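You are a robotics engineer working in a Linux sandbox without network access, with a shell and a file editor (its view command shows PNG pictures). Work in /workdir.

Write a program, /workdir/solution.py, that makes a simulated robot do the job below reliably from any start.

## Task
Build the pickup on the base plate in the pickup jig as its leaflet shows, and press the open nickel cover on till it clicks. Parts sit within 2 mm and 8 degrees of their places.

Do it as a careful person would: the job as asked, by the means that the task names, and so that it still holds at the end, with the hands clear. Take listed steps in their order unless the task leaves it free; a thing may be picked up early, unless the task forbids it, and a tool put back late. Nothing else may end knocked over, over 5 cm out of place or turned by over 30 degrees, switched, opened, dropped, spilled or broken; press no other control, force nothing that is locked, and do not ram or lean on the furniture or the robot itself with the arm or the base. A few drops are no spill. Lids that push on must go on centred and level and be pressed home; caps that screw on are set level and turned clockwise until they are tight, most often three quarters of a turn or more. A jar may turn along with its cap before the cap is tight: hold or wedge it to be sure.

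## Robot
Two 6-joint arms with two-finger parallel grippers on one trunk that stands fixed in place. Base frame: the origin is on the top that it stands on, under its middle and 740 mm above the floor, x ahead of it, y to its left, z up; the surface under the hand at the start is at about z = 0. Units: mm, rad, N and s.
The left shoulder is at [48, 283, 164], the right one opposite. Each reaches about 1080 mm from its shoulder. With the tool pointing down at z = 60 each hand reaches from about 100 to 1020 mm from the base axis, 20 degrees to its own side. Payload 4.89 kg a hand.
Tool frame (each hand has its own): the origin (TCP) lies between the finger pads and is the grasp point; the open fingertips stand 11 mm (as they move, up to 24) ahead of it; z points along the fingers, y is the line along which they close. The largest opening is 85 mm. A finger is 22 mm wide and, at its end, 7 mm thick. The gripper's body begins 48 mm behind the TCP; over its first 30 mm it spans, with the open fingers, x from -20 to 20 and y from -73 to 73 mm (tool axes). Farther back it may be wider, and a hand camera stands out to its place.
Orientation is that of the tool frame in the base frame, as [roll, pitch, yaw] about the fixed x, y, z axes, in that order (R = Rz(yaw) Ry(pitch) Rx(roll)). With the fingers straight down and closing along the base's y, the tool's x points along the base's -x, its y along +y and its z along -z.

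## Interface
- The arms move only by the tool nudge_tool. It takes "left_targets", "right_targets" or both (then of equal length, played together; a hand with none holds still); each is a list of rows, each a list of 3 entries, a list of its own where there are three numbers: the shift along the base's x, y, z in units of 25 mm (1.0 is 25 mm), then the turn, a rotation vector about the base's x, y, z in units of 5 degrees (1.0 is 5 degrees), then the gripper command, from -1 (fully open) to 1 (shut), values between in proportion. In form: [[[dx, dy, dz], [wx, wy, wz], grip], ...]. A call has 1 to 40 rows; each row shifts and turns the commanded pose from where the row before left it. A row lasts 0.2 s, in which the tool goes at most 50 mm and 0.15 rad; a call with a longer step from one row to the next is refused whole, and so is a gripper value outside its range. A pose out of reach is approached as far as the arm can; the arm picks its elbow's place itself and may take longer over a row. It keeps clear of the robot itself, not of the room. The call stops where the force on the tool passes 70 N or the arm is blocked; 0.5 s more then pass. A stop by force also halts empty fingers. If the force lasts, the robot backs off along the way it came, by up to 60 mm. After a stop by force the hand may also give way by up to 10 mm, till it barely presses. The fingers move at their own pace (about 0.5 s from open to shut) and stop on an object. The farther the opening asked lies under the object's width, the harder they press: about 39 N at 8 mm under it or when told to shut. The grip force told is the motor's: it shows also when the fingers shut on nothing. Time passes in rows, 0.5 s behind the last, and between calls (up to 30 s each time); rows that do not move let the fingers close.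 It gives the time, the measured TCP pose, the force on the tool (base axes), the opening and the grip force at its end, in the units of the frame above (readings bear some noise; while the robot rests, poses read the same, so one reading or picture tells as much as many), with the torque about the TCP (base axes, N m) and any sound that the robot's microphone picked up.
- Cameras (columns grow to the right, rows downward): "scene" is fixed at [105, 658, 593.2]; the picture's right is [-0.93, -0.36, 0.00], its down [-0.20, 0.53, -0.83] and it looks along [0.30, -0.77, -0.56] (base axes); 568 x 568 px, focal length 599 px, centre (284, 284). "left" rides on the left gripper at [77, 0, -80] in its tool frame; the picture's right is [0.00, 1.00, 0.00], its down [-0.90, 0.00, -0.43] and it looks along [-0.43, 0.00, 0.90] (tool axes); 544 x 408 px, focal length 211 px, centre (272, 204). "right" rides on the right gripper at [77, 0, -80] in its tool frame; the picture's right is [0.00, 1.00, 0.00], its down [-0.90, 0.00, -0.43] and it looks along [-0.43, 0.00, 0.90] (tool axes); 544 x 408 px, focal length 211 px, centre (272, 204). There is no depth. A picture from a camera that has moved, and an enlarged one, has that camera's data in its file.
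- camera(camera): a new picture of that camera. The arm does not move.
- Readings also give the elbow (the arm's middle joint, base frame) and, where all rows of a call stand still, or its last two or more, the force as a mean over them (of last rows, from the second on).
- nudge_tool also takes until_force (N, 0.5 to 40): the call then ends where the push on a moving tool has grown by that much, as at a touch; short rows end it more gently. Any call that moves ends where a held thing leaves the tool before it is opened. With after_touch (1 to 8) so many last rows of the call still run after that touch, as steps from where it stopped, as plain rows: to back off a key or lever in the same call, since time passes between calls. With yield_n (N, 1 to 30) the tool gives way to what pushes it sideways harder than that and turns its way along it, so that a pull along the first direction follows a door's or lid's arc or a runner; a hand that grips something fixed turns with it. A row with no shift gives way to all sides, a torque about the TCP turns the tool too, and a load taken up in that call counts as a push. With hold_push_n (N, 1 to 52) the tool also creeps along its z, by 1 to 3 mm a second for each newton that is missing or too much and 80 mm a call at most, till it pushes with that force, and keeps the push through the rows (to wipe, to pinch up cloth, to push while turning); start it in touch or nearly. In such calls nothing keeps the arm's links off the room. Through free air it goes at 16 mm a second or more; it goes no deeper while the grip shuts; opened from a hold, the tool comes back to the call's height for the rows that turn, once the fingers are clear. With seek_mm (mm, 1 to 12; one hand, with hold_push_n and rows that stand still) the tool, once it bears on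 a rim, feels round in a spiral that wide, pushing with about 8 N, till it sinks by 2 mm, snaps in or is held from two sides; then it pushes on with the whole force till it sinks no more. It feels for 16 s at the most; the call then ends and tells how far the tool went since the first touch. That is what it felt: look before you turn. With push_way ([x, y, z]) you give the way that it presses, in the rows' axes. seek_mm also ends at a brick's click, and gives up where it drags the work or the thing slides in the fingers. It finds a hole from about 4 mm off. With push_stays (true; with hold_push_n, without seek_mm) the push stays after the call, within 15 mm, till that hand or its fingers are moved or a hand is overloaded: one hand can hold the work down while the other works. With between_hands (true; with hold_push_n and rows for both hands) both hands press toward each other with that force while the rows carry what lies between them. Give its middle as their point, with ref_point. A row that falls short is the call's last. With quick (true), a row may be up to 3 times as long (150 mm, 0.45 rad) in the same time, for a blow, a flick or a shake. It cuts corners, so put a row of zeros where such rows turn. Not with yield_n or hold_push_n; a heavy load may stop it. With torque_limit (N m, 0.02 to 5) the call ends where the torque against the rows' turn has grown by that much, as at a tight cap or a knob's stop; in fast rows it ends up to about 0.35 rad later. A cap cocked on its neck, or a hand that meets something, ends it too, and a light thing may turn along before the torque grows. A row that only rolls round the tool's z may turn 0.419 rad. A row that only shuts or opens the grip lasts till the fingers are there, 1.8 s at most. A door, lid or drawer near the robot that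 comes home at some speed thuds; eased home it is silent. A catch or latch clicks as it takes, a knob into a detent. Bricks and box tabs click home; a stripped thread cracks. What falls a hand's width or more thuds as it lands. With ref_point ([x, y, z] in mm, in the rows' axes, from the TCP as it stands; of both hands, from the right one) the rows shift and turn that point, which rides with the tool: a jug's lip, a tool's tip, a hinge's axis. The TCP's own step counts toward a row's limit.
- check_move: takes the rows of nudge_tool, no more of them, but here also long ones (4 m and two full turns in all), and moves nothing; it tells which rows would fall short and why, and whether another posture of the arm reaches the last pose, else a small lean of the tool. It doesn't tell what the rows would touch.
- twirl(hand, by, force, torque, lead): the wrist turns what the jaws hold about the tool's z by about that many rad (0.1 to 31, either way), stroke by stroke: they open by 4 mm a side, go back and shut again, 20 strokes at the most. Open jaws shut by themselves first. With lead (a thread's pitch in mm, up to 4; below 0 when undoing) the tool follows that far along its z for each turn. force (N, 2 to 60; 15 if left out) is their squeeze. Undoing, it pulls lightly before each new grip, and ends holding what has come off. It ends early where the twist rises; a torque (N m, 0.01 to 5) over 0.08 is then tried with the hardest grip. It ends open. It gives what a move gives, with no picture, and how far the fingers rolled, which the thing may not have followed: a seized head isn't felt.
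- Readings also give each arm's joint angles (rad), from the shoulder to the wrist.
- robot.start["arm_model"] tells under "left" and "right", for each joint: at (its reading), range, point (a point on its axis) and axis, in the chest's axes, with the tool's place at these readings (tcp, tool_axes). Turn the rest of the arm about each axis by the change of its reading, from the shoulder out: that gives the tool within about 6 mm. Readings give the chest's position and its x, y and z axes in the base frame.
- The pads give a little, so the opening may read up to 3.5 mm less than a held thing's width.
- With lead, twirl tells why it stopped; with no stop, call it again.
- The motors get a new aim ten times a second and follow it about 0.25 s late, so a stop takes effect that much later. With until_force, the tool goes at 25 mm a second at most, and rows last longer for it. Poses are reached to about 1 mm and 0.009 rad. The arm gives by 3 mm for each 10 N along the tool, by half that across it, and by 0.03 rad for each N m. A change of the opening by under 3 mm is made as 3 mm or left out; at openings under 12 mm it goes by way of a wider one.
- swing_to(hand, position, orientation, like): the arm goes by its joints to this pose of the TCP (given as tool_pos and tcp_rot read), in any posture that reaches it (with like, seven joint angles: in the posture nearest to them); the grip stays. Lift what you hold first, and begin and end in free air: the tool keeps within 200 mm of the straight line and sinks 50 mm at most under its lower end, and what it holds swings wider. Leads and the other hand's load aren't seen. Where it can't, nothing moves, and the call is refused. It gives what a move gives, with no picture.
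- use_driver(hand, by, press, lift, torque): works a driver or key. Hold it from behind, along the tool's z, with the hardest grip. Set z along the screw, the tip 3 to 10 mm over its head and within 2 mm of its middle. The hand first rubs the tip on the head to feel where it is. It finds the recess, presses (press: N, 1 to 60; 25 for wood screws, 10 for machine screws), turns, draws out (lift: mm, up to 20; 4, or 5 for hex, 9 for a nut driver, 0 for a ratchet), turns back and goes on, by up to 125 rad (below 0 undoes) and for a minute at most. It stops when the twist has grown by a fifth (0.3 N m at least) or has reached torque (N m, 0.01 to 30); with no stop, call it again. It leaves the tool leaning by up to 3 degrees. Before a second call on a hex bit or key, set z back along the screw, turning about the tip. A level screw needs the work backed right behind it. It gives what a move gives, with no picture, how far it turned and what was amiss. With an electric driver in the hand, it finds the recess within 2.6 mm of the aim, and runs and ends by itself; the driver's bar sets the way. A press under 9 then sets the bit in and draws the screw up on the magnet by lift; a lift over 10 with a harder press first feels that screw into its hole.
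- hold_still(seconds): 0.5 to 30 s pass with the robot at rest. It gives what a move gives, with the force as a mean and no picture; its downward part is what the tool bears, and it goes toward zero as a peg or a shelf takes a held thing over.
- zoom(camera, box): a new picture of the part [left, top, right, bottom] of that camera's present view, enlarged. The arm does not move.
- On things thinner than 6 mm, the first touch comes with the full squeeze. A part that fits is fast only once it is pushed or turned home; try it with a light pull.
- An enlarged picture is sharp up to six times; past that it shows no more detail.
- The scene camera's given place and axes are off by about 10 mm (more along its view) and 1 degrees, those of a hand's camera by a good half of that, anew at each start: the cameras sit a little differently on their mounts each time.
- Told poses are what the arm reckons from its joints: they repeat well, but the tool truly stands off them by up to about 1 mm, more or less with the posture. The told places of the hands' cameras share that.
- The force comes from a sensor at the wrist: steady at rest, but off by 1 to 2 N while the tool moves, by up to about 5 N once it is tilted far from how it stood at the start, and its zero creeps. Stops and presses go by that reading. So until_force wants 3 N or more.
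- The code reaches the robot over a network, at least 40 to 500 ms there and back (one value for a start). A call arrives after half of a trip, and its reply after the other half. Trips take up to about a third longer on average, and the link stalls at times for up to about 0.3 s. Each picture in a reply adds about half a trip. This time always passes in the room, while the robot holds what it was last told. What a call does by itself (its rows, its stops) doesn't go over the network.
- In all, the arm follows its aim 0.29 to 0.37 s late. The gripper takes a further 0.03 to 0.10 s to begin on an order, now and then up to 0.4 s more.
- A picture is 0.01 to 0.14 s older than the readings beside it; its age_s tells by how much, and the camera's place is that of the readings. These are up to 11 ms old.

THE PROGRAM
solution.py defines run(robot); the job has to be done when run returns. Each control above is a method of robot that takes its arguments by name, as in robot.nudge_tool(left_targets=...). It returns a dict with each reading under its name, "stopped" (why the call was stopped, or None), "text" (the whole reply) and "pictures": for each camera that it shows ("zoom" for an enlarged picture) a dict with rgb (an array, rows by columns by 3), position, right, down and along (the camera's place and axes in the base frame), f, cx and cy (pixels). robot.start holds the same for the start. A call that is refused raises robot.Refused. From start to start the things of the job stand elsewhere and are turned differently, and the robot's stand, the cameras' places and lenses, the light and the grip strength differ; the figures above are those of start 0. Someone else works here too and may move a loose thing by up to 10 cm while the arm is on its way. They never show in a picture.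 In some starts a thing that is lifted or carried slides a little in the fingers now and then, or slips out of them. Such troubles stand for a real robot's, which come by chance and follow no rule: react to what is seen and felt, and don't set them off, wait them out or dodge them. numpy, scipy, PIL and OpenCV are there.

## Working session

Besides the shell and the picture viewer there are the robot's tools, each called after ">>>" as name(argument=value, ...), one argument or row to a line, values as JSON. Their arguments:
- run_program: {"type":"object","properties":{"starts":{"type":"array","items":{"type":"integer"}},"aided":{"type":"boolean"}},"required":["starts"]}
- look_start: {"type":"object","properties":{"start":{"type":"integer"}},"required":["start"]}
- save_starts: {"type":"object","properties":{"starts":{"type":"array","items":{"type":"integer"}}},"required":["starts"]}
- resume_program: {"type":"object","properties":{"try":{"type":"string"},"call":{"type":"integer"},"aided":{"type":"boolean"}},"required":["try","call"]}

Start 0 reads:
time: 0.0
left_tool_pos: [503.9, 245.9, 336.6]
left_tcp_rot: [3.138, 0.0, 3.14]
left_wrist_force: [0.0, 0.0, 0.0]
left_ft_torque: [0.0, 0.0, 0.0]
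left_gripper_width: 85.2
left_gripper_force: 0.0
left_joint angles: [0.091, -0.08, 0.0, 1.674, 1.592, 1.574, 0.089]
left_elbow: [26.1, 416.0, 588.0]
right_tool_pos: [539.7, -152.3, 292.5]
right_tcp_rot: [-3.142, 0.0, 3.141]
right_wrist_force: [0.0, 0.0, 0.0]
right_ft_torque: [0.0, 0.0, 0.0]
right_gripper_width: 85.2
right_gripper_force: 0.1
right_joint angles: [0.262, 0.105, 0.0, 1.599, 1.703, 1.571, 0.262]
right_elbow: [100.9, -402.0, 586.9]
chest position: [0.0, 0.2, 164.1]
chest axes: [[1.0, 0.0, 0.0], [0.0, 1.0, 0.0], [0.0, 0.0, 1.0]]
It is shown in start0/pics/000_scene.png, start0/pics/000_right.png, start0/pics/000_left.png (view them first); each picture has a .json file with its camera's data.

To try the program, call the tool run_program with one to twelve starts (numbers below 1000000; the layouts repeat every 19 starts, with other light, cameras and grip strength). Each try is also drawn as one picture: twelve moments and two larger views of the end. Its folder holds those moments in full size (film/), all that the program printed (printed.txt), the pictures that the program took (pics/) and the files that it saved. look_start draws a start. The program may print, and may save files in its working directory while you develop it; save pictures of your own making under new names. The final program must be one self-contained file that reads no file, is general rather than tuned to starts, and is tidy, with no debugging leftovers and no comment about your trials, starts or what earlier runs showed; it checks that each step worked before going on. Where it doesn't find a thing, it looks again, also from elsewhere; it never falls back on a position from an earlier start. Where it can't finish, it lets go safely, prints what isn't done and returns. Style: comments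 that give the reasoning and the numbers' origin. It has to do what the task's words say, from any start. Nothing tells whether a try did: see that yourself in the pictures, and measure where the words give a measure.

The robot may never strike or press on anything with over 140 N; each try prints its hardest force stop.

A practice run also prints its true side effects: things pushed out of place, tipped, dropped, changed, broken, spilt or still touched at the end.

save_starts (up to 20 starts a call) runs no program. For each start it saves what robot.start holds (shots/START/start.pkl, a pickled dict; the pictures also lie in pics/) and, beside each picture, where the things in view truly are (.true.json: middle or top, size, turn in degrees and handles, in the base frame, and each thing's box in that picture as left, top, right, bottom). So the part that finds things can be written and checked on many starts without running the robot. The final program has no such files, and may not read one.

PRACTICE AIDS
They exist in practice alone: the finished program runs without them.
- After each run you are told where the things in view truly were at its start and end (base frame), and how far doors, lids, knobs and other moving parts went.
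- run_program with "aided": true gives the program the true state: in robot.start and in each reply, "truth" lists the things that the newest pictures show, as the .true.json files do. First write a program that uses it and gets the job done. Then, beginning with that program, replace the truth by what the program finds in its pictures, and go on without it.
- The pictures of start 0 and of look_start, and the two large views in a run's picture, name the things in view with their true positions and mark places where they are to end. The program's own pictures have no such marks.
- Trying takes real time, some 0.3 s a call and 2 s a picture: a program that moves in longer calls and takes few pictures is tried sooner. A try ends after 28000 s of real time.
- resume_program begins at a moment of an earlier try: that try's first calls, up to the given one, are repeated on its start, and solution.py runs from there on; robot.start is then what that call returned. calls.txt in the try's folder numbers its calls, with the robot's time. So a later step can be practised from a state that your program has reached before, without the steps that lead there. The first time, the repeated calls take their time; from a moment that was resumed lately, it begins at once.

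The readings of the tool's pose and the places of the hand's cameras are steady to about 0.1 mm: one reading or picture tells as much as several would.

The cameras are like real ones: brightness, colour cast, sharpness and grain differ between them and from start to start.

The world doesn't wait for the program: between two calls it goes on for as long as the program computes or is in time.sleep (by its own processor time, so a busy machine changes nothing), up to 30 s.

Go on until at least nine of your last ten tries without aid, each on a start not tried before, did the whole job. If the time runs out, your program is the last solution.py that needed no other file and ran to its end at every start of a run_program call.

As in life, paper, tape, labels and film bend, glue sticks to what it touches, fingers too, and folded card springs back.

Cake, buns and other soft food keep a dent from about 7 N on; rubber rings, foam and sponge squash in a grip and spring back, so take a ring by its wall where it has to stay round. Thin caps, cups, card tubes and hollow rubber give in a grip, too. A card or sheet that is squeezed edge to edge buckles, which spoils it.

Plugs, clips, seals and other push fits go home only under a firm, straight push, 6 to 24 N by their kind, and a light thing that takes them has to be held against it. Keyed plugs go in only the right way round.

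```bash
cd /workdir; ls -laR . | head -50; cat start0/pics/*.json
```

```text
.:
total 16
drwxr-xr-x  4 agent agent 4096 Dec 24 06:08 .
drwxr-xr-x 22 root  root  4096 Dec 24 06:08 ..
drwxr-xr-x  2 agent agent 4096 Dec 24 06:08 pics
drwxr-xr-x  3 agent agent 4096 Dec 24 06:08 start0

./pics:
total 8
drwxr-xr-x 2 agent agent 4096 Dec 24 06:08 .
drwxr-xr-x 4 agent agent 4096 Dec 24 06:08 ..

./start0:
total 12
drwxr-xr-x 3 agent agent 4096 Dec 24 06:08 .
drwxr-xr-x 4 agent agent 4096 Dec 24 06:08 ..
drwxr-xr-x 2 agent agent 4096 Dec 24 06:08 pics

./start0/pics:
total 1240
drwxr-xr-x 2 agent agent   4096 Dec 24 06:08 .
drwxr-xr-x 3 agent agent   4096 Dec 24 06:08 ..
-rw-r--r-- 1 agent agent    192 Jan  1  1970 000_left.json
-rw-r--r-- 1 agent agent 374910 Jan  1  1970 000_left.png
-rw-r--r-- 1 agent agent    195 Jan  1  1970 000_right.json
-rw-r--r-- 1 agent agent 350868 Jan  1  1970 000_right.png
-rw-r--r-- 1 agent agent    195 Jan  1  1970 000_scene.json
-rw-r--r-- 1 agent agent 517553 Jan  1  1970 000_scene.png
{"position": [427.3, 245.7, 416.8], "right": [0.0015, 1.0, 0.0027], "down": [0.9024, -0.0025, 0.4309], "along": [0.4309, 0.0019, -0.9024], "f": 211.3, "cx": 272.0, "cy": 204.0, "age_s": 0.045}{"position": [462.1, -151.6, 372.5], "right": [-0.0006, 1.0, -0.0008], "down": [0.9023, 0.0009, 0.4312], "along": [0.4312, -0.0004, -0.9023], "f": 211.3, "cx": 272.0, "cy": 204.0, "age_s": 0.041}{"position": [105.0, 658.0, 593.2], "right": [-0.9331, -0.3596, 0.0], "down": [-0.203, 0.5268, -0.8253], "along": [0.2968, -0.7701, -0.5646], "f": 599.3, "cx": 284.0, "cy": 284.0, "age_s": 0.073}
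```

View /workdir/start0/pics/000_scene.png

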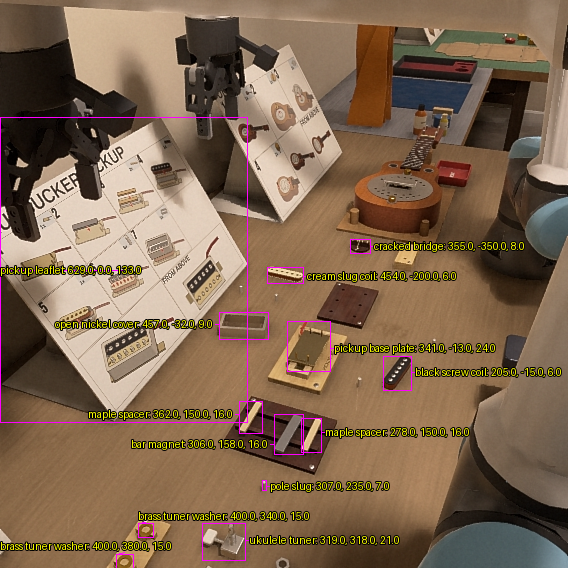

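View /workdir/start0/pics/000_right.png

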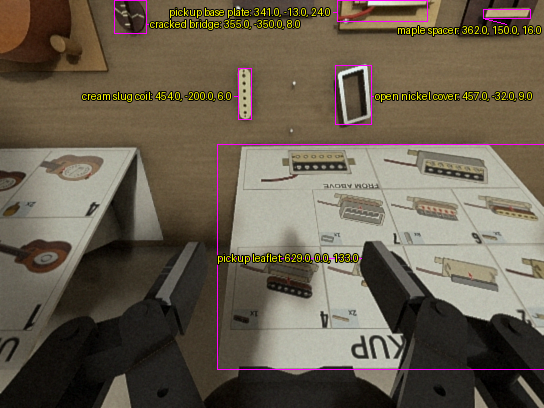

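View /workdir/start0/pics/000_left.png

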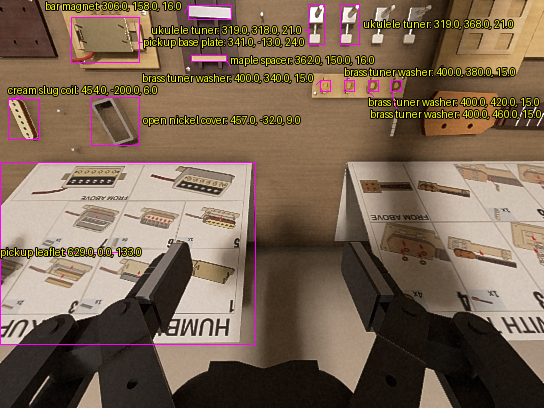

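>>> save_starts(
  starts=[0,1,2,3,4,5,6,7,8,9,10,11,12,13,14,15,16,17,18],
)

```text
shots/0: start.pkl, pics/000_scene.true.json, pics/000_right.true.json, pics/000_left.true.json
shots/1: start.pkl, pics/000_scene.true.json, pics/000_right.true.json, pics/000_left.true.json
shots/2: start.pkl, pics/000_scene.true.json, pics/000_right.true.json, pics/000_left.true.json
shots/3: start.pkl, pics/000_scene.true.json, pics/000_right.true.json, pics/000_left.true.json
shots/4: start.pkl, pics/000_scene.true.json, pics/000_right.true.json, pics/000_left.true.json
shots/5: start.pkl, pics/000_scene.true.json, pics/000_right.true.json, pics/000_left.true.json
shots/6: start.pkl, pics/000_scene.true.json, pics/000_right.true.json, pics/000_left.true.json
shots/7: start.pkl, pics/000_scene.true.json, pics/000_right.true.json, pics/000_left.true.json
shots/8: start.pkl, pics/000_scene.true.json, pics/000_right.true.json, pics/000_left.true.json
shots/9: start.pkl, pics/000_scene.true.json, pics/000_right.true.json, pics/000_left.true.json
shots/10: start.pkl, pics/000_scene.true.json, pics/000_right.true.json, pics/000_left.true.json
shots/11: start.pkl, pics/000_scene.true.json, pics/000_right.true.json, pics/000_left.true.json
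shots/12: start.pkl, pics/000_scene.true.json, pics/000_right.true.json, pics/000_left.true.json
shots/13: start.pkl, pics/000_scene.true.json, pics/000_right.true.json, pics/000_left.true.json
shots/14: start.pkl, pics/000_scene.true.json, pics/000_right.true.json, pics/000_left.true.json
shots/15: start.pkl, pics/000_scene.true.json, pics/000_right.true.json, pics/000_left.true.json
shots/16: start.pkl, pics/000_scene.true.json, pics/000_right.true.json, pics/000_left.true.json
shots/17: start.pkl, pics/000_scene.true.json, pics/000_right.true.json, pics/000_left.true.json
shots/18: start.pkl, pics/000_scene.true.json, pics/000_right.true.json, pics/000_left.true.json
```

```bash
cd /workdir; ls -R shots | head -30; cat shots/0/pics/*scene*.true.json; nproc; python3 -c "import cv2, scipy, numpy; print(cv2.__version__, scipy.__version__, numpy.__version__)"; python3 --version; pip list 2>/dev/null
```

```text
shots:
0
1
10
11
12
13
14
15
16
17
18
2
3
4
5
6
7
8
9

shots/0:
pics
start.pkl

shots/0/pics:
000_left.json
000_left.png
000_left.true.json
000_right.json
{"time_s": 0.0, "things": [{"name": "bar magnet", "centre": [306.0, 158.0, 16.0], "size": [62.0, 12.0, 4.0], "yaw": -92.0, "tilt": 0, "foot_top_z": [14.0, 18.0], "box": [274, 414, 303, 454]}, {"name": "maple spacer", "centre": [278.0, 150.0, 16.0], "size": [54.0, 8.0, 4.0], "yaw": -90.0, "tilt": 0, "foot_top_z": [14.0, 18.0], "box": [301, 418, 321, 452]}, {"name": "maple spacer", "centre": [362.0, 150.0, 16.0], "size": [54.0, 8.0, 4.0], "yaw": -90.0, "tilt": 0, "foot_top_z": [14.0, 18.0], "box": [239, 401, 262, 433]}, {"name": "cream slug coil", "centre": [454.0, -200.0, 6.0], "size": [68.0, 18.0, 11.0], "yaw": -1.0, "tilt": 0, "foot_top_z": [0.0, 11.0], "box": [267, 267, 303, 283]}, {"name": "black screw coil",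 "centre": [205.0, -15.0, 6.0], "size": [68.0, 18.0, 11.0], "yaw": -102.0, "tilt": 0, "foot_top_z": [0.0, 11.0], "box": [383, 356, 411, 390]}, {"name": "pole slug", "centre": [307.0, 235.0, 7.0], "size": [5.0, 5.0, 14.0], "yaw": 97.0, "tilt": 0, "foot_top_z": [0.0, 14.0], "box": [262, 480, 266, 490]}, {"name": "open nickel cover", "centre": [457.0, -32.0, 9.0], "size": [73.0, 40.0, 17.0], "yaw": 16.0, "tilt": 0, "foot_top_z": [0.0, 17.0], "box": [219, 312, 268, 339]}, {"name": "pickup leaflet", "centre": [629.0, 0.0, 133.0], "size": [420.0, 193.0, 265.0], "yaw": -90.0, "tilt": 0, "foot_top_z": [0.0, 265.0], "box": [0, 117, 247, 422]}, {"name": "brass tuner washer", "centre": [400.0, 340.0, 15.0], "size": [16.0, 16.0, 2.0], "yaw": -90.0, "tilt": 0, "foot_top_z": [14.0, 16.0], "box": [138, 523, 153, 537]}, {"name": "brass tuner washer", "centre": [400.0, 380.0, 15.0], "size": [16.0, 16.0, 2.0], "yaw": -90.0, "tilt": 0, "foot_top_z": [14.0, 16.0], "box": [116, 554, 133, 568]}, {"name": "pickup base plate", "centre": [341.0, -13.0, 24.0], "size": [115.0, 53.0, 25.0], "yaw": -90.0, "tilt": 0, "foot_top_z": [12.0, 37.0], "box": [287, 321, 330, 371]}, {"name": "brass tuner washer", "centre": [400.0, 420.0, 15.0], "size": [16.0, 16.0, 2.0], "yaw": -90.0, "tilt": 0, "foot_top_z": [14.0, 16.0]}, {"name": "ukulele tuner", "centre": [319.0, 318.0, 21.0], "size": [22.0, 44.0, 42.0], "yaw": -90.0, "tilt": 0, "foot_top_z": [0.0, 42.0], "box": [202, 523, 245, 560]}, {"name": "cracked bridge", "centre": [355.0, -350.0, 8.0], "size": [40.0, 40.0, 16.0], "yaw": -90.0, "tilt": 0, "foot_top_z": [0.0, 16.0], "box": [350, 239, 370, 253]}, {"name": "ukulele tuner", "centre": [319.0, 368.0, 21.0], "size": [22.0, 44.0, 42.0], "yaw": -90.0, "tilt": 0, "foot_top_z": [0.0, 42.0]}, {"name": "brass tuner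 washer", "centre": [400.0, 460.0, 15.0], "size": [16.0, 16.0, 2.0], "yaw": -90.0, "tilt": 0, "foot_top_z": [14.0, 16.0]}]}2
4.12.0 1.16.1 2.3.5
Python 3.13.15
```

```bash
cd /workdir; cat > tools_ls.py <<'E'
import json,glob,pickle
for s in range(19):
    d={}
    for c in ('scene','left','right'):
        for t in json.load(open(f'shots/{s}/pics/000_{c}.true.json'))['things']:
            d[(t['name'],tuple(t['centre']))]=t
    st=pickle.load(open(f'shots/{s}/start.pkl','rb'))
    print('---',s, st['left_tool_pos'],st['right_tool_pos'], st['pictures']['scene']['position'],st['chest position'] if 'chest position' in st else '')
    for k,t in sorted(d.items()):
        if any(w in k[0] for w in ('magnet','spacer','coil','slug','cover','pickup')):
            print('   ',k[0],t['centre'],t['size'],t['yaw'])
print(st.keys())
print(st['text'])
print(st['arm_model'])
E
python3 tools_ls.py
python3 -c "
from PIL import Image
W=Image.new('RGB',(568*4,568*3))
for s in range(12):
    W.paste(Image.open(f'shots/{s}/pics/000_scene.png'),(568*(s%4),568*(s//4)))
W.save('pics/m1.png')
"
```

```text
--- 0 [503.9, 245.9, 336.6] [539.7, -152.3, 292.5] [105.  658.  593.2] [0.0, 0.2, 164.1]
    bar magnet [306.0, 158.0, 16.0] [62.0, 12.0, 4.0] -92.0
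    black screw coil [205.0, -15.0, 6.0] [68.0, 18.0, 11.0] -102.0
    cream slug coil [454.0, -200.0, 6.0] [68.0, 18.0, 11.0] -1.0
    maple spacer [278.0, 150.0, 16.0] [54.0, 8.0, 4.0] -90.0
    maple spacer [362.0, 150.0, 16.0] [54.0, 8.0, 4.0] -90.0
    open nickel cover [457.0, -32.0, 9.0] [73.0, 40.0, 17.0] 16.0
    pickup base plate [341.0, -13.0, 24.0] [115.0, 53.0, 25.0] -90.0
    pickup leaflet [629.0, 0.0, 133.0] [420.0, 193.0, 265.0] -90.0
    pole slug [307.0, 235.0, 7.0] [5.0, 5.0, 14.0] 97.0
--- 1 [206.5, 927.7, 294.6] [472.5, 43.0, 289.4] [  29.9  739.7 1065.5] [-0.1, 0.0, 163.9]
    bar magnet [329.0, 648.0, 16.0] [62.0, 12.0, 4.0] -97.0
    black screw coil [236.0, 492.0, 6.0] [68.0, 18.0, 11.0] 24.0
    cover plate [320.0, -20.0, 66.0] [166.0, 136.0, 22.0] -90.0
    cream slug coil [296.0, 742.0, 6.0] [68.0, 18.0, 11.0] -109.0
    maple spacer [278.0, 650.0, 16.0] [54.0, 8.0, 4.0] -90.0
    maple spacer [362.0, 650.0, 16.0] [54.0, 8.0, 4.0] -90.0
    open nickel cover [401.0, 746.0, 9.0] [73.0, 40.0, 17.0] -169.0
--- 2 [510.6, 234.1, 300.8] [533.9, -172.1, 289.6] [118.3 450.2 849.9] [-0.1, 0.0, 164.0]
    bar magnet [327.0, 156.0, 16.0] [62.0, 12.0, 4.0] -91.0
    black screw coil [178.0, -225.0, 6.0] [68.0, 18.0, 11.0] -91.0
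    cream slug coil [200.0, -128.0, 6.0] [68.0, 18.0, 11.0] 24.0
    maple spacer [282.0, 151.0, 16.0] [54.0, 8.0, 4.0] -91.0
    maple spacer [362.0, 150.0, 16.0] [54.0, 8.0, 4.0] -90.0
    open nickel cover [460.0, -135.0, 9.0] [73.0, 40.0, 17.0] 89.0
    pickup base plate [341.0, -13.0, 24.0] [115.0, 53.0, 25.0] -90.0
    pickup leaflet [614.0, 61.0, 133.0] [420.0, 193.0, 265.0] -86.0
--- 3 [630.2, 366.4, 256.8] [509.9, -233.9, 296.3] [  60.3 -122.   989.5] [0.1, 0.1, 164.0]
    bar magnet [279.0, 205.0, 16.0] [62.0, 12.0, 4.0] -90.0
    black screw coil [146.0, 123.0, 6.0] [68.0, 18.0, 11.0] -80.0
    cream slug coil [426.0, 158.0, 6.0] [68.0, 18.0, 11.0] 102.0
    maple spacer [228.0, 200.0, 16.0] [54.0, 8.0, 4.0] -90.0
    maple spacer [312.0, 200.0, 16.0] [54.0, 8.0, 4.0] -90.0
    open nickel cover [152.0, -81.0, 9.0] [73.0, 40.0, 17.0] 63.0
    pickup leaflet [578.0, 84.0, 133.0] [420.0, 193.0, 265.0] -91.0
    pole slug [371.0, 150.0, 7.0] [5.0, 5.0, 14.0] -53.0
    pole slug [408.0, 103.0, 7.0] [5.0, 5.0, 14.0] 62.0
--- 4 [533.9, 172.5, 330.7] [568.1, -270.6, 339.9] [ -8.6 655.6 699.3] [-0.1, 0.2, 164.1]
    bar magnet [320.0, 250.0, 16.0] [62.0, 12.0, 4.0] -90.0
    black screw coil [208.0, -7.0, 6.0] [68.0, 18.0, 11.0] 85.0
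    cover plate [320.0, -420.0, 66.0] [166.0, 136.0, 22.0] -90.0
    cream slug coil [414.0, -42.0, 6.0] [68.0, 18.0, 11.0] -130.0
    maple spacer [278.0, 250.0, 16.0] [54.0, 8.0, 4.0] -90.0
    maple spacer [360.0, 249.0, 16.0] [54.0, 8.0, 4.0] -86.0
    open nickel cover [451.0, 147.0, 9.0] [73.0, 40.0, 17.0] 107.0
    pickup base plate [341.0, 87.0, 24.0] [115.0, 53.0, 25.0] -90.0
    pickup leaflet [623.0, 120.0, 133.0] [420.0, 193.0, 265.0] -91.0
--- 5 [545.6, 131.7, 265.9] [479.0, -292.3, 359.2] [   4.3 -666.6  733.3] [0.3, -0.1, 164.1]
    bar magnet [315.0, 45.0, 16.0] [62.0, 12.0, 4.0] -91.0
    black screw coil [175.0, -70.0, 6.0] [68.0, 18.0, 11.0] -73.0
    cream slug coil [191.0, -1.0, 6.0] [68.0, 18.0, 11.0] -165.0
    maple spacer [278.0, 50.0, 16.0] [54.0, 8.0, 4.0] -90.0
    maple spacer [354.0, 52.0, 16.0] [54.0, 8.0, 4.0] -89.0
    open nickel cover [434.0, -197.0, 9.0] [73.0, 40.0, 17.0] 46.0
    pickup leaflet [623.0, 19.0, 133.0] [420.0, 193.0, 265.0] -91.0
    pole slug [219.0, -41.0, 7.0] [5.0, 5.0, 14.0] -66.0
    pole slug [224.0, -78.0, 7.0] [5.0, 5.0, 14.0] 74.0
    pole slug [264.0, -137.0, 7.0] [5.0, 5.0, 14.0] -144.0
    pole slug [396.0, -320.0, 7.0] [5.0, 5.0, 14.0] -172.0
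    pole slug [423.0, -10.0, 7.0] [5.0, 5.0, 14.0] -131.0
    pole slug [494.0, -139.0, 7.0] [5.0, 5.0, 14.0] 163.0
--- 6 [595.8, 296.1, 268.6] [576.4, -194.0, 315.7] [ 116.8  186.8 1016.4] [0.0, 0.0, 163.9]
    bar magnet [325.0, 153.0, 16.0] [62.0, 12.0, 4.0] -90.0
    black screw coil [450.0, -4.0, 6.0] [68.0, 18.0, 11.0] 78.0
    cream slug coil [227.0, 54.0, 6.0] [68.0, 18.0, 11.0] -55.0
    maple spacer [284.0, 150.0, 16.0] [54.0, 8.0, 4.0] -91.0
    maple spacer [362.0, 150.0, 16.0] [54.0, 8.0, 4.0] -90.0
    open nickel cover [416.0, -229.0, 9.0] [73.0, 40.0, 17.0] 80.0
    pickup leaflet [629.0, 0.0, 133.0] [420.0, 193.0, 265.0] -90.0
    pole slug [475.0, 75.0, 7.0] [5.0, 5.0, 14.0] 6.0
--- 7 [637.2, 180.5, 278.2] [505.3, -392.6, 343.8] [-8.2700e+01 -6.0000e-01  1.0371e+03] [-0.2, -0.1, 164.0]
    bar magnet [273.0, 99.0, 16.0] [62.0, 12.0, 4.0] -81.0
    black screw coil [399.0, -35.0, 6.0] [68.0, 18.0, 11.0] -109.0
    cover plate [270.0, -570.0, 66.0] [166.0, 136.0, 22.0] -90.0
    cream slug coil [127.0, -129.0, 6.0] [68.0, 18.0, 11.0] 11.0
    maple spacer [228.0, 100.0, 16.0] [54.0, 8.0, 4.0] -90.0
    maple spacer [312.0, 100.0, 16.0] [54.0, 8.0, 4.0] -90.0
    open nickel cover [160.0, 27.0, 9.0] [73.0, 40.0, 17.0] 12.0
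    pickup leaflet [579.0, -50.0, 133.0] [420.0, 193.0, 265.0] -90.0
--- 8 [530.7, 181.8, 343.7] [509.2, -309.8, 264.0] [ -327.4 -1141.9  1172.2] [0.1, 0.0, 164.1]
    bar magnet [307.0, 52.0, 16.0] [62.0, 12.0, 4.0] -90.0
    black screw coil [473.0, -241.0, 6.0] [68.0, 18.0, 11.0] -133.0
    cream slug coil [460.0, -30.0, 6.0] [68.0, 18.0, 11.0] 147.0
    maple spacer [278.0, 50.0, 16.0] [54.0, 8.0, 4.0] -90.0
    maple spacer [362.0, 50.0, 16.0] [54.0, 8.0, 4.0] -90.0
    open nickel cover [446.0, -113.0, 9.0] [73.0, 40.0, 17.0] 67.0
    pickup base plate [341.0, -113.0, 24.0] [115.0, 53.0, 25.0] -90.0
    pickup leaflet [629.0, -100.0, 133.0] [420.0, 193.0, 265.0] -90.0
    pole slug [373.0, 2.0, 6.0] [5.0, 5.0, 14.0] -61.0
    pole slug [389.0, -200.0, 7.0] [5.0, 5.0, 14.0] 69.0
    pole slug [402.0, 13.0, 7.0] [5.0, 5.0, 14.0] 135.0
--- 9 [515.8, 413.3, 310.3] [546.0, -127.0, 311.7] [  63.    57.1 1060.1] [0.0, 0.1, 164.2]
    bar magnet [270.0, 200.0, 16.0] [62.0, 12.0, 4.0] -90.0
    black screw coil [392.0, 205.0, 6.0] [68.0, 18.0, 11.0] 176.0
    cream slug coil [97.0, 78.0, 6.0] [68.0, 18.0, 11.0] 132.0
    maple spacer [228.0, 200.0, 16.0] [54.0, 8.0, 4.0] -90.0
    maple spacer [312.0, 200.0, 16.0] [54.0, 8.0, 4.0] -90.0
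    open nickel cover [293.0, 310.0, 9.0] [73.0, 40.0, 17.0] -8.0
    pickup leaflet [579.0, 50.0, 133.0] [420.0, 193.0, 265.0] -90.0
    pole slug [370.0, 104.0, 7.0] [5.0, 5.0, 14.0] 176.0
    pole slug [433.0, -7.0, 7.0] [5.0, 5.0, 14.0] -136.0
    pole slug [449.0, 222.0, 7.0] [5.0, 5.0, 14.0] -137.0
--- 10 [495.5, 263.4, 327.0] [594.7, -239.7, 334.9] [-66.7  47.8 998. ] [-0.2, 0.2, 164.1]
    bar magnet [307.0, 144.0, 16.0] [62.0, 12.0, 4.0] -84.0
    black screw coil [460.0, 198.0, 6.0] [68.0, 18.0, 11.0] 129.0
    cream slug coil [251.0, 2.0, 6.0] [68.0, 18.0, 11.0] 109.0
    maple spacer [278.0, 150.0, 16.0] [54.0, 8.0, 4.0] -90.0
    maple spacer [362.0, 150.0, 16.0] [54.0, 8.0, 4.0] -90.0
    open nickel cover [170.0, -212.0, 9.0] [73.0, 40.0, 17.0] -35.0
    pickup leaflet [613.0, -21.0, 133.0] [420.0, 193.0, 265.0] -90.0
    pole slug [431.0, 96.0, 7.0] [5.0, 5.0, 14.0] 16.0
--- 11 [606.5, 301.9, 295.0] [516.7, -219.1, 326.0] [  24.7  177.6 1029.8] [0.1, 0.0, 164.0]
    bar magnet [313.0, 156.0, 16.0] [62.0, 12.0, 4.0] -87.0
    black screw coil [214.0, -184.0, 6.0] [68.0, 18.0, 11.0] -157.0
    cover plate [320.0, -520.0, 66.0] [166.0, 136.0, 22.0] -90.0
    cream slug coil [503.0, 1.0, 6.0] [68.0, 18.0, 11.0] 92.0
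    maple spacer [278.0, 150.0, 16.0] [54.0, 8.0, 4.0] -90.0
    maple spacer [362.0, 150.0, 16.0] [54.0, 8.0, 4.0] -90.0
    open nickel cover [234.0, 20.0, 9.0] [73.0, 40.0, 17.0] 80.0
    pickup base plate [341.0, -13.0, 24.0] [115.0, 53.0, 25.0] -90.0
    pickup leaflet [629.0, 0.0, 133.0] [420.0, 193.0, 265.0] -90.0
    pole slug [405.0, -69.0, 7.0] [5.0, 5.0, 14.0] -49.0
    pole slug [445.0, -75.0, 7.0] [5.0, 5.0, 14.0] -87.0
--- 12 [663.6, 359.3, 301.2] [649.5, -339.4, 284.8] [  33.4  147.9 1091.8] [-0.0, 0.2, 164.0]
    bar magnet [312.0, 141.0, 16.0] [62.0, 12.0, 4.0] -90.0
    black screw coil [184.0, 65.0, 6.0] [68.0, 18.0, 11.0] 148.0
    cover plate [320.0, -520.0, 66.0] [166.0, 136.0, 22.0] -90.0
    cream slug coil [230.0, 173.0, 6.0] [68.0, 18.0, 11.0] 78.0
    maple spacer [278.0, 150.0, 16.0] [54.0, 8.0, 4.0] -90.0
    maple spacer [341.0, 150.0, 16.0] [54.0, 8.0, 4.0] -88.0
    open nickel cover [447.0, 183.0, 9.0] [73.0, 40.0, 17.0] 115.0
    pickup leaflet [629.0, 0.0, 133.0] [420.0, 193.0, 265.0] -90.0
    pole slug [505.0, -160.0, 7.0] [5.0, 5.0, 14.0] -142.0
--- 13 [516.1, 220.6, 336.4] [529.6, -184.9, 355.0] [ 10.6 610.7 572.1] [-0.1, 0.1, 164.1]
    bar magnet [310.0, 42.0, 16.0] [62.0, 12.0, 4.0] -94.0
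    black screw coil [199.0, -197.0, 6.0] [68.0, 18.0, 11.0] 85.0
    cream slug coil [440.0, -26.0, 6.0] [68.0, 18.0, 11.0] -123.0
    maple spacer [278.0, 50.0, 16.0] [54.0, 8.0, 4.0] -90.0
    maple spacer [362.0, 50.0, 16.0] [54.0, 8.0, 4.0] -90.0
    open nickel cover [436.0, -266.0, 9.0] [73.0, 40.0, 17.0] 98.0
    pickup leaflet [629.0, -100.0, 133.0] [420.0, 193.0, 265.0] -90.0
    pole slug [238.0, -179.0, 7.0] [5.0, 5.0, 14.0] 41.0
    pole slug [394.0, -30.0, 7.0] [5.0, 5.0, 14.0] 11.0
    pole slug [401.0, -106.0, 7.0] [5.0, 5.0, 14.0] 96.0
    pole slug [423.0, -199.0, 7.0] [5.0, 5.0, 14.0] -180.0
    pole slug [429.0, 97.0, 7.0] [5.0, 5.0, 14.0] -114.0
    pole slug [493.0, 53.0, 7.0] [5.0, 5.0, 14.0] -53.0
--- 14 [556.7, 69.7, 341.1] [593.9, -442.8, 360.9] [  35.1   12.6 1106. ] [-0.0, -0.0, 164.0]
    bar magnet [313.0, 152.0, 16.0] [62.0, 12.0, 4.0] -79.0
    black screw coil [185.0, 97.0, 6.0] [68.0, 18.0, 11.0] -173.0
    cover plate [320.0, -520.0, 66.0] [166.0, 136.0, 22.0] -90.0
    cream slug coil [251.0, -110.0, 6.0] [68.0, 18.0, 11.0] 62.0
    maple spacer [278.0, 150.0, 16.0] [54.0, 8.0, 4.0] -90.0
    maple spacer [362.0, 150.0, 16.0] [54.0, 8.0, 4.0] -90.0
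    open nickel cover [473.0, -242.0, 9.0] [73.0, 40.0, 17.0] -76.0
    pickup base plate [341.0, -13.0, 24.0] [115.0, 53.0, 25.0] -90.0
    pickup leaflet [613.0, 88.0, 133.0] [420.0, 193.0, 265.0] -85.0
    pole slug [403.0, -213.0, 7.0] [5.0, 5.0, 14.0] -161.0
--- 15 [552.4, 266.7, 323.4] [530.6, -184.0, 290.0] [-137.8 -936.4  822.1] [0.0, -0.1, 163.9]
    bar magnet [322.0, 155.0, 16.0] [62.0, 12.0, 4.0] -90.0
    black screw coil [328.0, -263.0, 6.0] [68.0, 18.0, 11.0] 146.0
    cream slug coil [405.0, 27.0, 6.0] [68.0, 18.0, 11.0] -83.0
    maple spacer [278.0, 150.0, 16.0] [54.0, 8.0, 4.0] -90.0
    maple spacer [362.0, 150.0, 16.0] [54.0, 8.0, 4.0] -90.0
    open nickel cover [449.0, -63.0, 9.0] [73.0, 40.0, 17.0] 41.0
    pickup base plate [341.0, -13.0, 24.0] [115.0, 53.0, 25.0] -90.0
    pickup leaflet [624.0, -86.0, 133.0] [420.0, 193.0, 265.0] -91.0
    pole slug [390.0, -80.0, 7.0] [5.0, 5.0, 14.0] 90.0
--- 16 [655.6, 452.1, 276.2] [545.4, -130.8, 343.4] [ 136.6 -389.1  917. ] [0.0, -0.3, 164.2]
    bar magnet [322.0, 155.0, 16.0] [62.0, 12.0, 4.0] -86.0
    black screw coil [216.0, -101.0, 6.0] [68.0, 18.0, 11.0] 44.0
    cream slug coil [233.0, 83.0, 6.0] [68.0, 18.0, 11.0] 91.0
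    maple spacer [278.0, 150.0, 16.0] [54.0, 8.0, 4.0] -90.0
    maple spacer [362.0, 150.0, 16.0] [54.0, 8.0, 4.0] -90.0
    open nickel cover [438.0, 58.0, 9.0] [73.0, 40.0, 17.0] 171.0
    pickup base plate [341.0, -13.0, 24.0] [115.0, 53.0, 25.0] -90.0
    pickup leaflet [629.0, 0.0, 133.0] [420.0, 193.0, 265.0] -90.0
    pole slug [461.0, 109.0, 7.0] [5.0, 5.0, 14.0] -17.0
--- 17 [490.3, 272.9, 314.8] [522.1, -204.6, 280.7] [ 74.6 134.9 956.2] [0.0, -0.0, 164.1]
    bar magnet [260.0, 104.0, 16.0] [62.0, 12.0, 4.0] -90.0
    black screw coil [397.0, -122.0, 6.0] [68.0, 18.0, 11.0] -66.0
    cream slug coil [382.0, 25.0, 6.0] [68.0, 18.0, 11.0] 91.0
    maple spacer [229.0, 100.0, 16.0] [54.0, 8.0, 4.0] -89.0
    maple spacer [312.0, 100.0, 16.0] [54.0, 8.0, 4.0] -90.0
    open nickel cover [144.0, 23.0, 9.0] [73.0, 40.0, 17.0] 62.0
    pickup base plate [291.0, -63.0, 24.0] [115.0, 53.0, 25.0] -90.0
    pickup leaflet [568.0, -47.0, 133.0] [420.0, 193.0, 265.0] -88.0
    pole slug [419.0, -35.0, 7.0] [5.0, 5.0, 14.0] 166.0
--- 18 [543.8, 138.6, 343.6] [616.7, -391.9, 345.9] [  66.2   96.3 1005.4] [0.1, -0.1, 164.1]
    bar magnet [327.0, 47.0, 16.0] [62.0, 12.0, 4.0] -79.0
    black screw coil [241.0, -98.0, 6.0] [68.0, 18.0, 11.0] 21.0
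    cream slug coil [478.0, -16.0, 6.0] [68.0, 18.0, 11.0] -151.0
    maple spacer [279.0, 52.0, 16.0] [54.0, 8.0, 4.0] -89.0
    maple spacer [362.0, 50.0, 16.0] [54.0, 8.0, 4.0] -90.0
    open nickel cover [488.0, -145.0, 9.0] [73.0, 40.0, 17.0] -78.0
    pickup leaflet [629.0, -100.0, 133.0] [420.0, 193.0, 265.0] -90.0
    pole slug [400.0, -211.0, 7.0] [5.0, 5.0, 14.0] -148.0
    pole slug [400.0, -23.0, 7.0] [5.0, 5.0, 14.0] -73.0
    pole slug [406.0, -78.0, 7.0] [5.0, 5.0, 14.0] 116.0
dict_keys(['stopped', 'text', 'time', 'left_tool_pos', 'left_tcp_rot', 'left_wrist_force', 'left_ft_torque', 'left_gripper_width', 'left_gripper_force', 'left_joint angles', 'left_elbow', 'right_tool_pos', 'right_tcp_rot', 'right_wrist_force', 'right_ft_torque', 'right_gripper_width', 'right_gripper_force', 'right_joint angles', 'right_elbow', 'chest position', 'chest axes', 'pictures', 'arm_model'])
time: 0.0
left_tool_pos: [543.8, 138.6, 343.6]
left_tcp_rot: [3.141, 0.0, 3.142]
left_wrist_force: [0.0, 0.0, 0.0]
left_ft_torque: [0.0, 0.0, 0.0]
left_gripper_width: 85.0
left_gripper_force: 0.0
left_joint angles: [0.284, 0.12, 0.0, 1.45, 1.571, 1.569, 0.286]
left_elbow: [107.2, 399.1, 586.1]
right_tool_pos: [616.7, -391.9, 345.9]
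right_tcp_rot: [-3.142, 0.0, -3.141]
right_wrist_force: [0.0, 0.0, 0.0]
right_ft_torque: [0.0, 0.0, 0.0]
right_gripper_width: 85.0
right_gripper_force: 0.2
right_joint angles: [-0.192, 0.115, 0.0, 1.452, 1.567, 1.571, -0.192]
right_elbow: [109.0, -422.0, 585.9]
chest position: [0.1, -0.1, 164.1]
chest axes: [[1.0, 0.0, 0.0], [0.0, 1.0, 0.0], [0.0, 0.0, 1.0]]
{'left': {'at': [0.28484, 0.12113, 0.0, 1.45019, 1.57115, 1.56992, 0.28554], 'range': [[-2.96706, 2.96706], [-1.65806, 1.95477], [0.0, 0.0], [0.03491, 2.86234], [-1.15192, 4.76475], [-2.96706, 2.96706], [-3.05433, 3.05433]], 'point': [[60.0, 420.0, 0.0], [21.2, 287.6, 0.0], [21.2, 287.6, 0.0], [107.3, 398.8, 421.9], [483.6, 288.7, 421.7], [447.9, 166.8, 421.7], [543.8, 138.6, 321.6]], 'axis': [[0.0, 0.0, -1.0], [0.281, 0.9597, 0.0], [0.0, 0.0, 0.0], [0.281, 0.9597, 0.0], [-0.281, -0.9597, 0.0], [0.9597, -0.281, -0.0003], [0.0005, 0.0008, 1.0]], 'slides': [False, False, False, False, False, False, False], 'tcp': [543.7, 138.5, 179.6], 'tool_axes': [[-1.0, -0.0007, 0.0005], [-0.0007, 1.0, -0.0008], [-0.0005, -0.0008, -1.0]]}, 'right': {'at': [-0.19251, 0.11502, 0.0, 1.45124, 1.56713, 1.5708, -0.19268], 'range': [[-2.96706, 2.96706], [-1.65806, 1.95477], [0.0, 0.0], [0.03491, 2.86234], [-1.15192, 4.76475], [-2.96706, 2.96706], [-3.05433, 3.05433]], 'point': [[60.0, -420.0, 0.0], [86.4, -284.5, 0.0], [86.4, -284.5, 0.0], [109.2, -422.5, 422.2], [493.9, -497.4, 424.0], [518.2, -372.8, 424.0], [616.5, -391.9, 324.1]], 'axis': [[0.0, 0.0, 1.0], [0.1913, 0.9815, 0.0], [0.0, 0.0, 0.0], [0.1913, 0.9815, 0.0], [-0.1913, -0.9815, 0.0], [-0.9815, 0.1913, -0.0009], [0.0009, -0.0002, -1.0]], 'slides': [False, False, False, False, False, False, False], 'tcp': [616.6, -391.9, 182.1], 'tool_axes': [[-1.0, -0.0002, -0.0009], [-0.0002,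 1.0, -0.0002], [0.0009, -0.0002, -1.0]]}}
```

View /workdir/pics/m1.png

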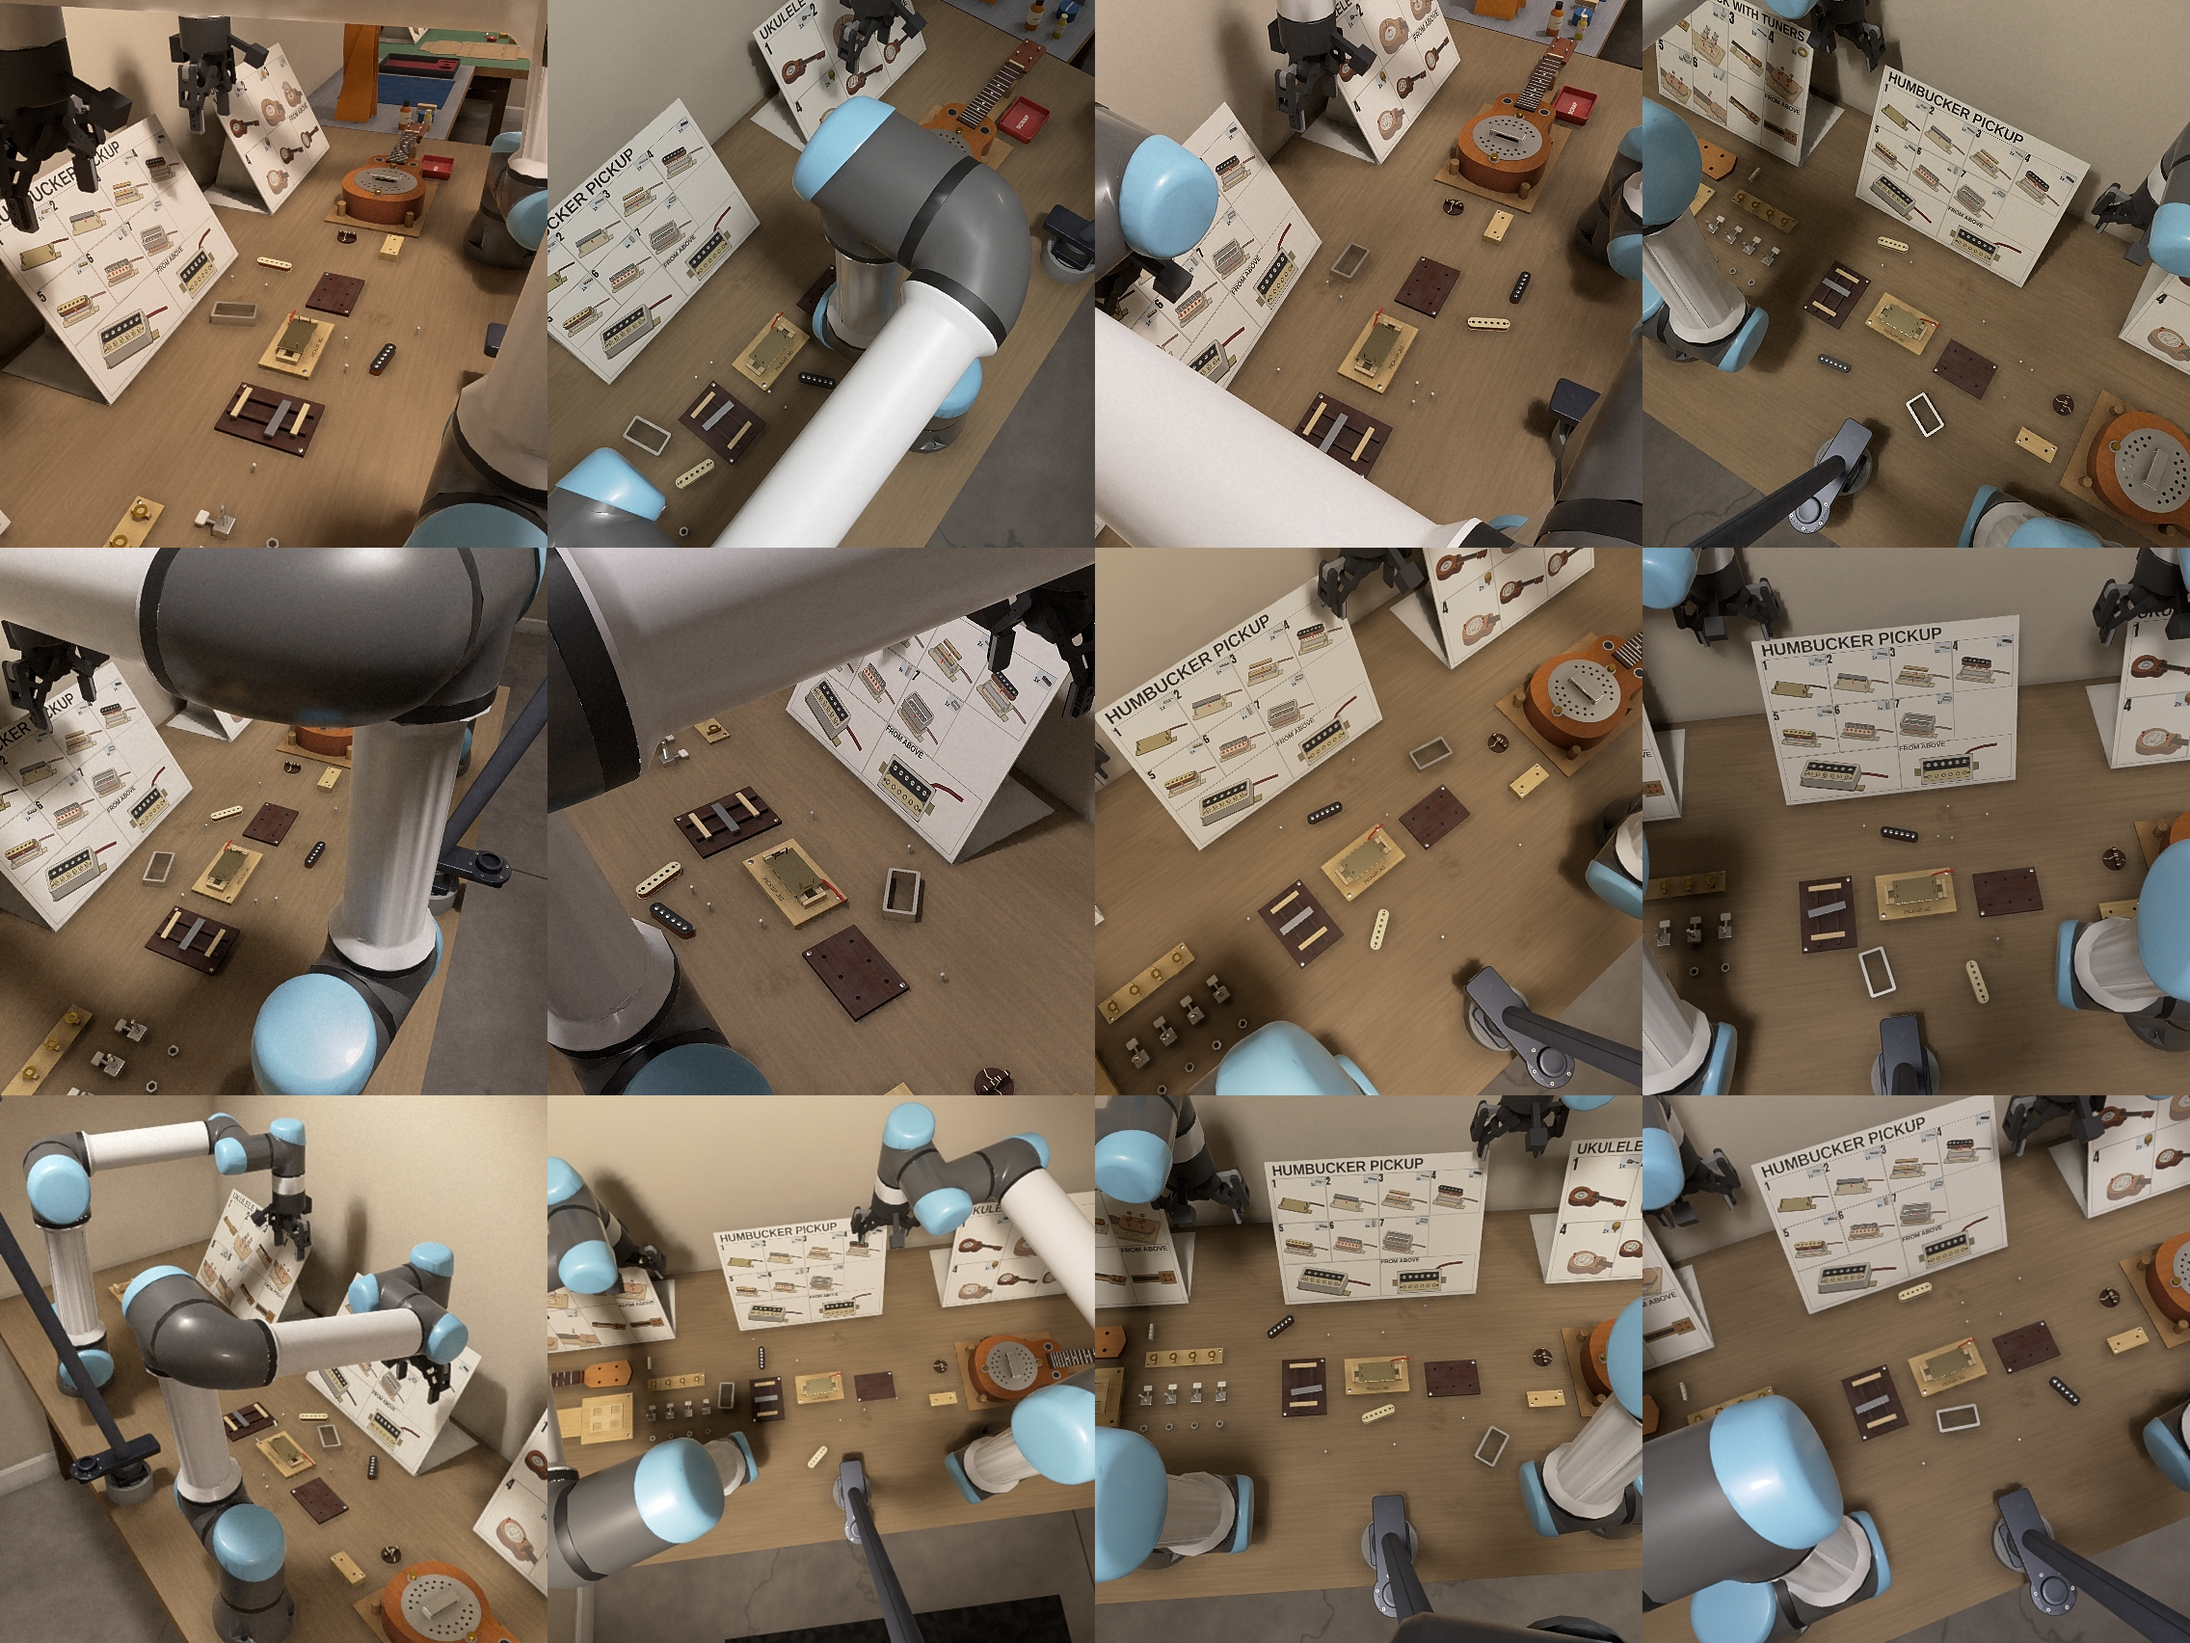

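```bash
cd /workdir; cat > solution.py <<'E'
import numpy as np
def run(robot):
    for box in ([170,50,420,230],[175,80,295,160],[285,75,405,155],[180,120,300,200],[285,120,405,200],[230,250,330,330],[170,255,270,345],[320,250,420,330]):
        r=robot.zoom(camera="scene",box=box)
        print(r['text'], r['pictures']['zoom']['rgb'].shape, {k:v for k,v in r['pictures']['zoom'].items() if k!='rgb'})
E
```

```text
(no output)
```

>>> run_program(
  starts=[10],
  aided=true,
)

```text
start 10: the program ran to its end; ended at 4 s after 8 calls; force stops 0; side effects: none; picture: runs/002_start10/film.png
truly, at the start (base frame, mm): bar magnet middle [307.0, 144.0, 16.0], turned -84.0 degrees; maple spacer middle [278.0, 150.0, 16.0], turned -90.0 degrees; maple spacer middle [362.0, 150.0, 16.0], turned -90.0 degrees; cream slug coil middle [251.0, 2.0, 6.0], turned 109.0 degrees; black screw coil middle [460.0, 198.0, 6.0], turned 129.0 degrees; pole slug middle [431.0, 96.0, 7.0], turned 16.0 degrees; open nickel cover middle [170.0, -212.0, 9.0], turned -35.0 degrees; pickup leaflet middle [613.0, -21.0, 133.0], turned -90.0 degrees; brass tuner washer middle [400.0, 340.0, 15.0], turned -90.0 degrees; brass tuner washer middle [400.0, 380.0, 15.0], turned -90.0 degrees; brass tuner washer middle [400.0, 420.0, 15.0], turned -90.0 degrees; ukulele tuner middle [319.0, 318.0, 21.0], turned -90.0 degrees; brass tuner washer middle [400.0, 460.0, 15.0], turned -90.0 degrees; ukulele tuner middle [319.0, 368.0, 21.0], turned -90.0 degrees; white bone nut middle [465.0, 475.0, 5.0], turned -90.0 degrees; ukulele tuner middle [319.0, 418.0, 21.0], turned -90.0 degrees
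truly, at the end (base frame, mm): bar magnet middle [307.0, 144.0, 16.0], turned -84.0 degrees; maple spacer middle [278.0, 150.0, 16.0], turned -90.0 degrees; maple spacer middle [362.0, 150.0, 16.0], turned -90.0 degrees; cream slug coil middle [251.0, 2.0, 6.0], turned 109.0 degrees; black screw coil middle [460.0, 198.0, 6.0], turned 129.0 degrees; pole slug middle [230.0, -165.0, 7.0], turned 91.0 degrees; pole slug middle [431.0, 96.0, 7.0], turned 16.0 degrees; open nickel cover middle [170.0, -212.0, 9.0], turned -35.0 degrees; pickup leaflet middle [613.0, -21.0, 133.0], turned -90.0 degrees; brass tuner washer middle [400.0, 340.0, 15.0], turned -90.0 degrees; brass tuner washer middle [400.0, 380.0, 15.0], turned -90.0 degrees; brass tuner washer middle [400.0, 420.0, 15.0], turned -90.0 degrees; ukulele tuner middle [319.0, 318.0, 21.0], turned -90.0 degrees; brass tuner washer middle [400.0, 460.0, 15.0], turned -90.0 degrees; ukulele tuner middle [319.0, 368.0, 21.0], turned -90.0 degrees; white bone nut middle [465.0, 475.0, 5.0], turned -90.0 degrees
2.27 times; it has an f, cx and cy of its own (568, 568, 3) {'position': array([-66.7,  47.8, 998. ]), 'right': array([-0.0595, -0.9982,  0.    ]), 'down': array([-0.9216,  0.055 , -0.3843]), 'along': array([ 0.3836, -0.0229, -0.9232]), 'f': 1233.9, 'cx': 259.0, 'cy': 611.2, 'age_s': 0.027}
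4.73 times; it has an f, cx and cy of its own (568, 568, 3) {'position': array([-66.7,  47.8, 998. ]), 'right': array([-0.0595, -0.9982,  0.    ]), 'down': array([-0.9216,  0.055 , -0.3843]), 'along': array([ 0.3836, -0.0229, -0.9232]), 'f': 2570.6, 'cx': 515.9, 'cy': 1060.3, 'age_s': 0.032}
4.73 times; it has an f, cx and cy of its own (568, 568, 3) {'position': array([-66.7,  47.8, 998. ]), 'right': array([-0.0595, -0.9982,  0.    ]), 'down': array([-0.9216,  0.055 , -0.3843]), 'along': array([ 0.3836, -0.0229, -0.9232]), 'f': 2570.6, 'cx': -4.7, 'cy': 1083.9, 'age_s': 0.034}
4.73 times; it has an f, cx and cy of its own (568, 568, 3) {'position': array([-66.7,  47.8, 998. ]), 'right': array([-0.0595, -0.9982,  0.    ]), 'down': array([-0.9216,  0.055 , -0.3843]), 'along': array([ 0.3836, -0.0229, -0.9232]), 'f': 2570.6, 'cx': 492.3, 'cy': 870.9, 'age_s': 0.028}
4.73 times; it has an f, cx and cy of its own (568, 568, 3) {'position': array([-66.7,  47.8, 998. ]), 'right': array([-0.0595, -0.9982,  0.    ]), 'down': array([-0.9216,  0.055 , -0.3843]), 'along': array([ 0.3836, -0.0229, -0.9232]), 'f': 2570.6, 'cx': -4.7, 'cy': 870.9, 'age_s': 0.033}
5.68 times; it has an f, cx and cy of its own (568, 568, 3) {'position': array([-66.7,  47.8, 998. ]), 'right': array([-0.0595, -0.9982,  0.    ]), 'down': array([-0.9216,  0.055 , -0.3843]), 'along': array([ 0.3836, -0.0229, -0.9232]), 'f': 3084.8, 'cx': 306.7, 'cy': 249.9, 'age_s': 0.018}
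5.68 times; it has an f, cx and cy of its own (568, 568, 3) {'position': array([-66.7,  47.8, 998. ]), 'right': array([-0.0595, -0.9982,  0.    ]), 'down': array([-0.9216,  0.055 , -0.3843]), 'along': array([ 0.3836, -0.0229, -0.9232]), 'f': 3084.8, 'cx': 647.5, 'cy': 193.1, 'age_s': 0.023}
5.68 times; it has an f, cx and cy of its own (568, 568, 3) {'position': array([-66.7,  47.8, 998. ]), 'right': array([-0.0595, -0.9982,  0.    ]), 'down': array([-0.9216,  0.055 , -0.3843]), 'along': array([ 0.3836, -0.0229, -0.9232]), 'f': 3084.8, 'cx': -204.5, 'cy': 249.9, 'age_s': 0.028}
```

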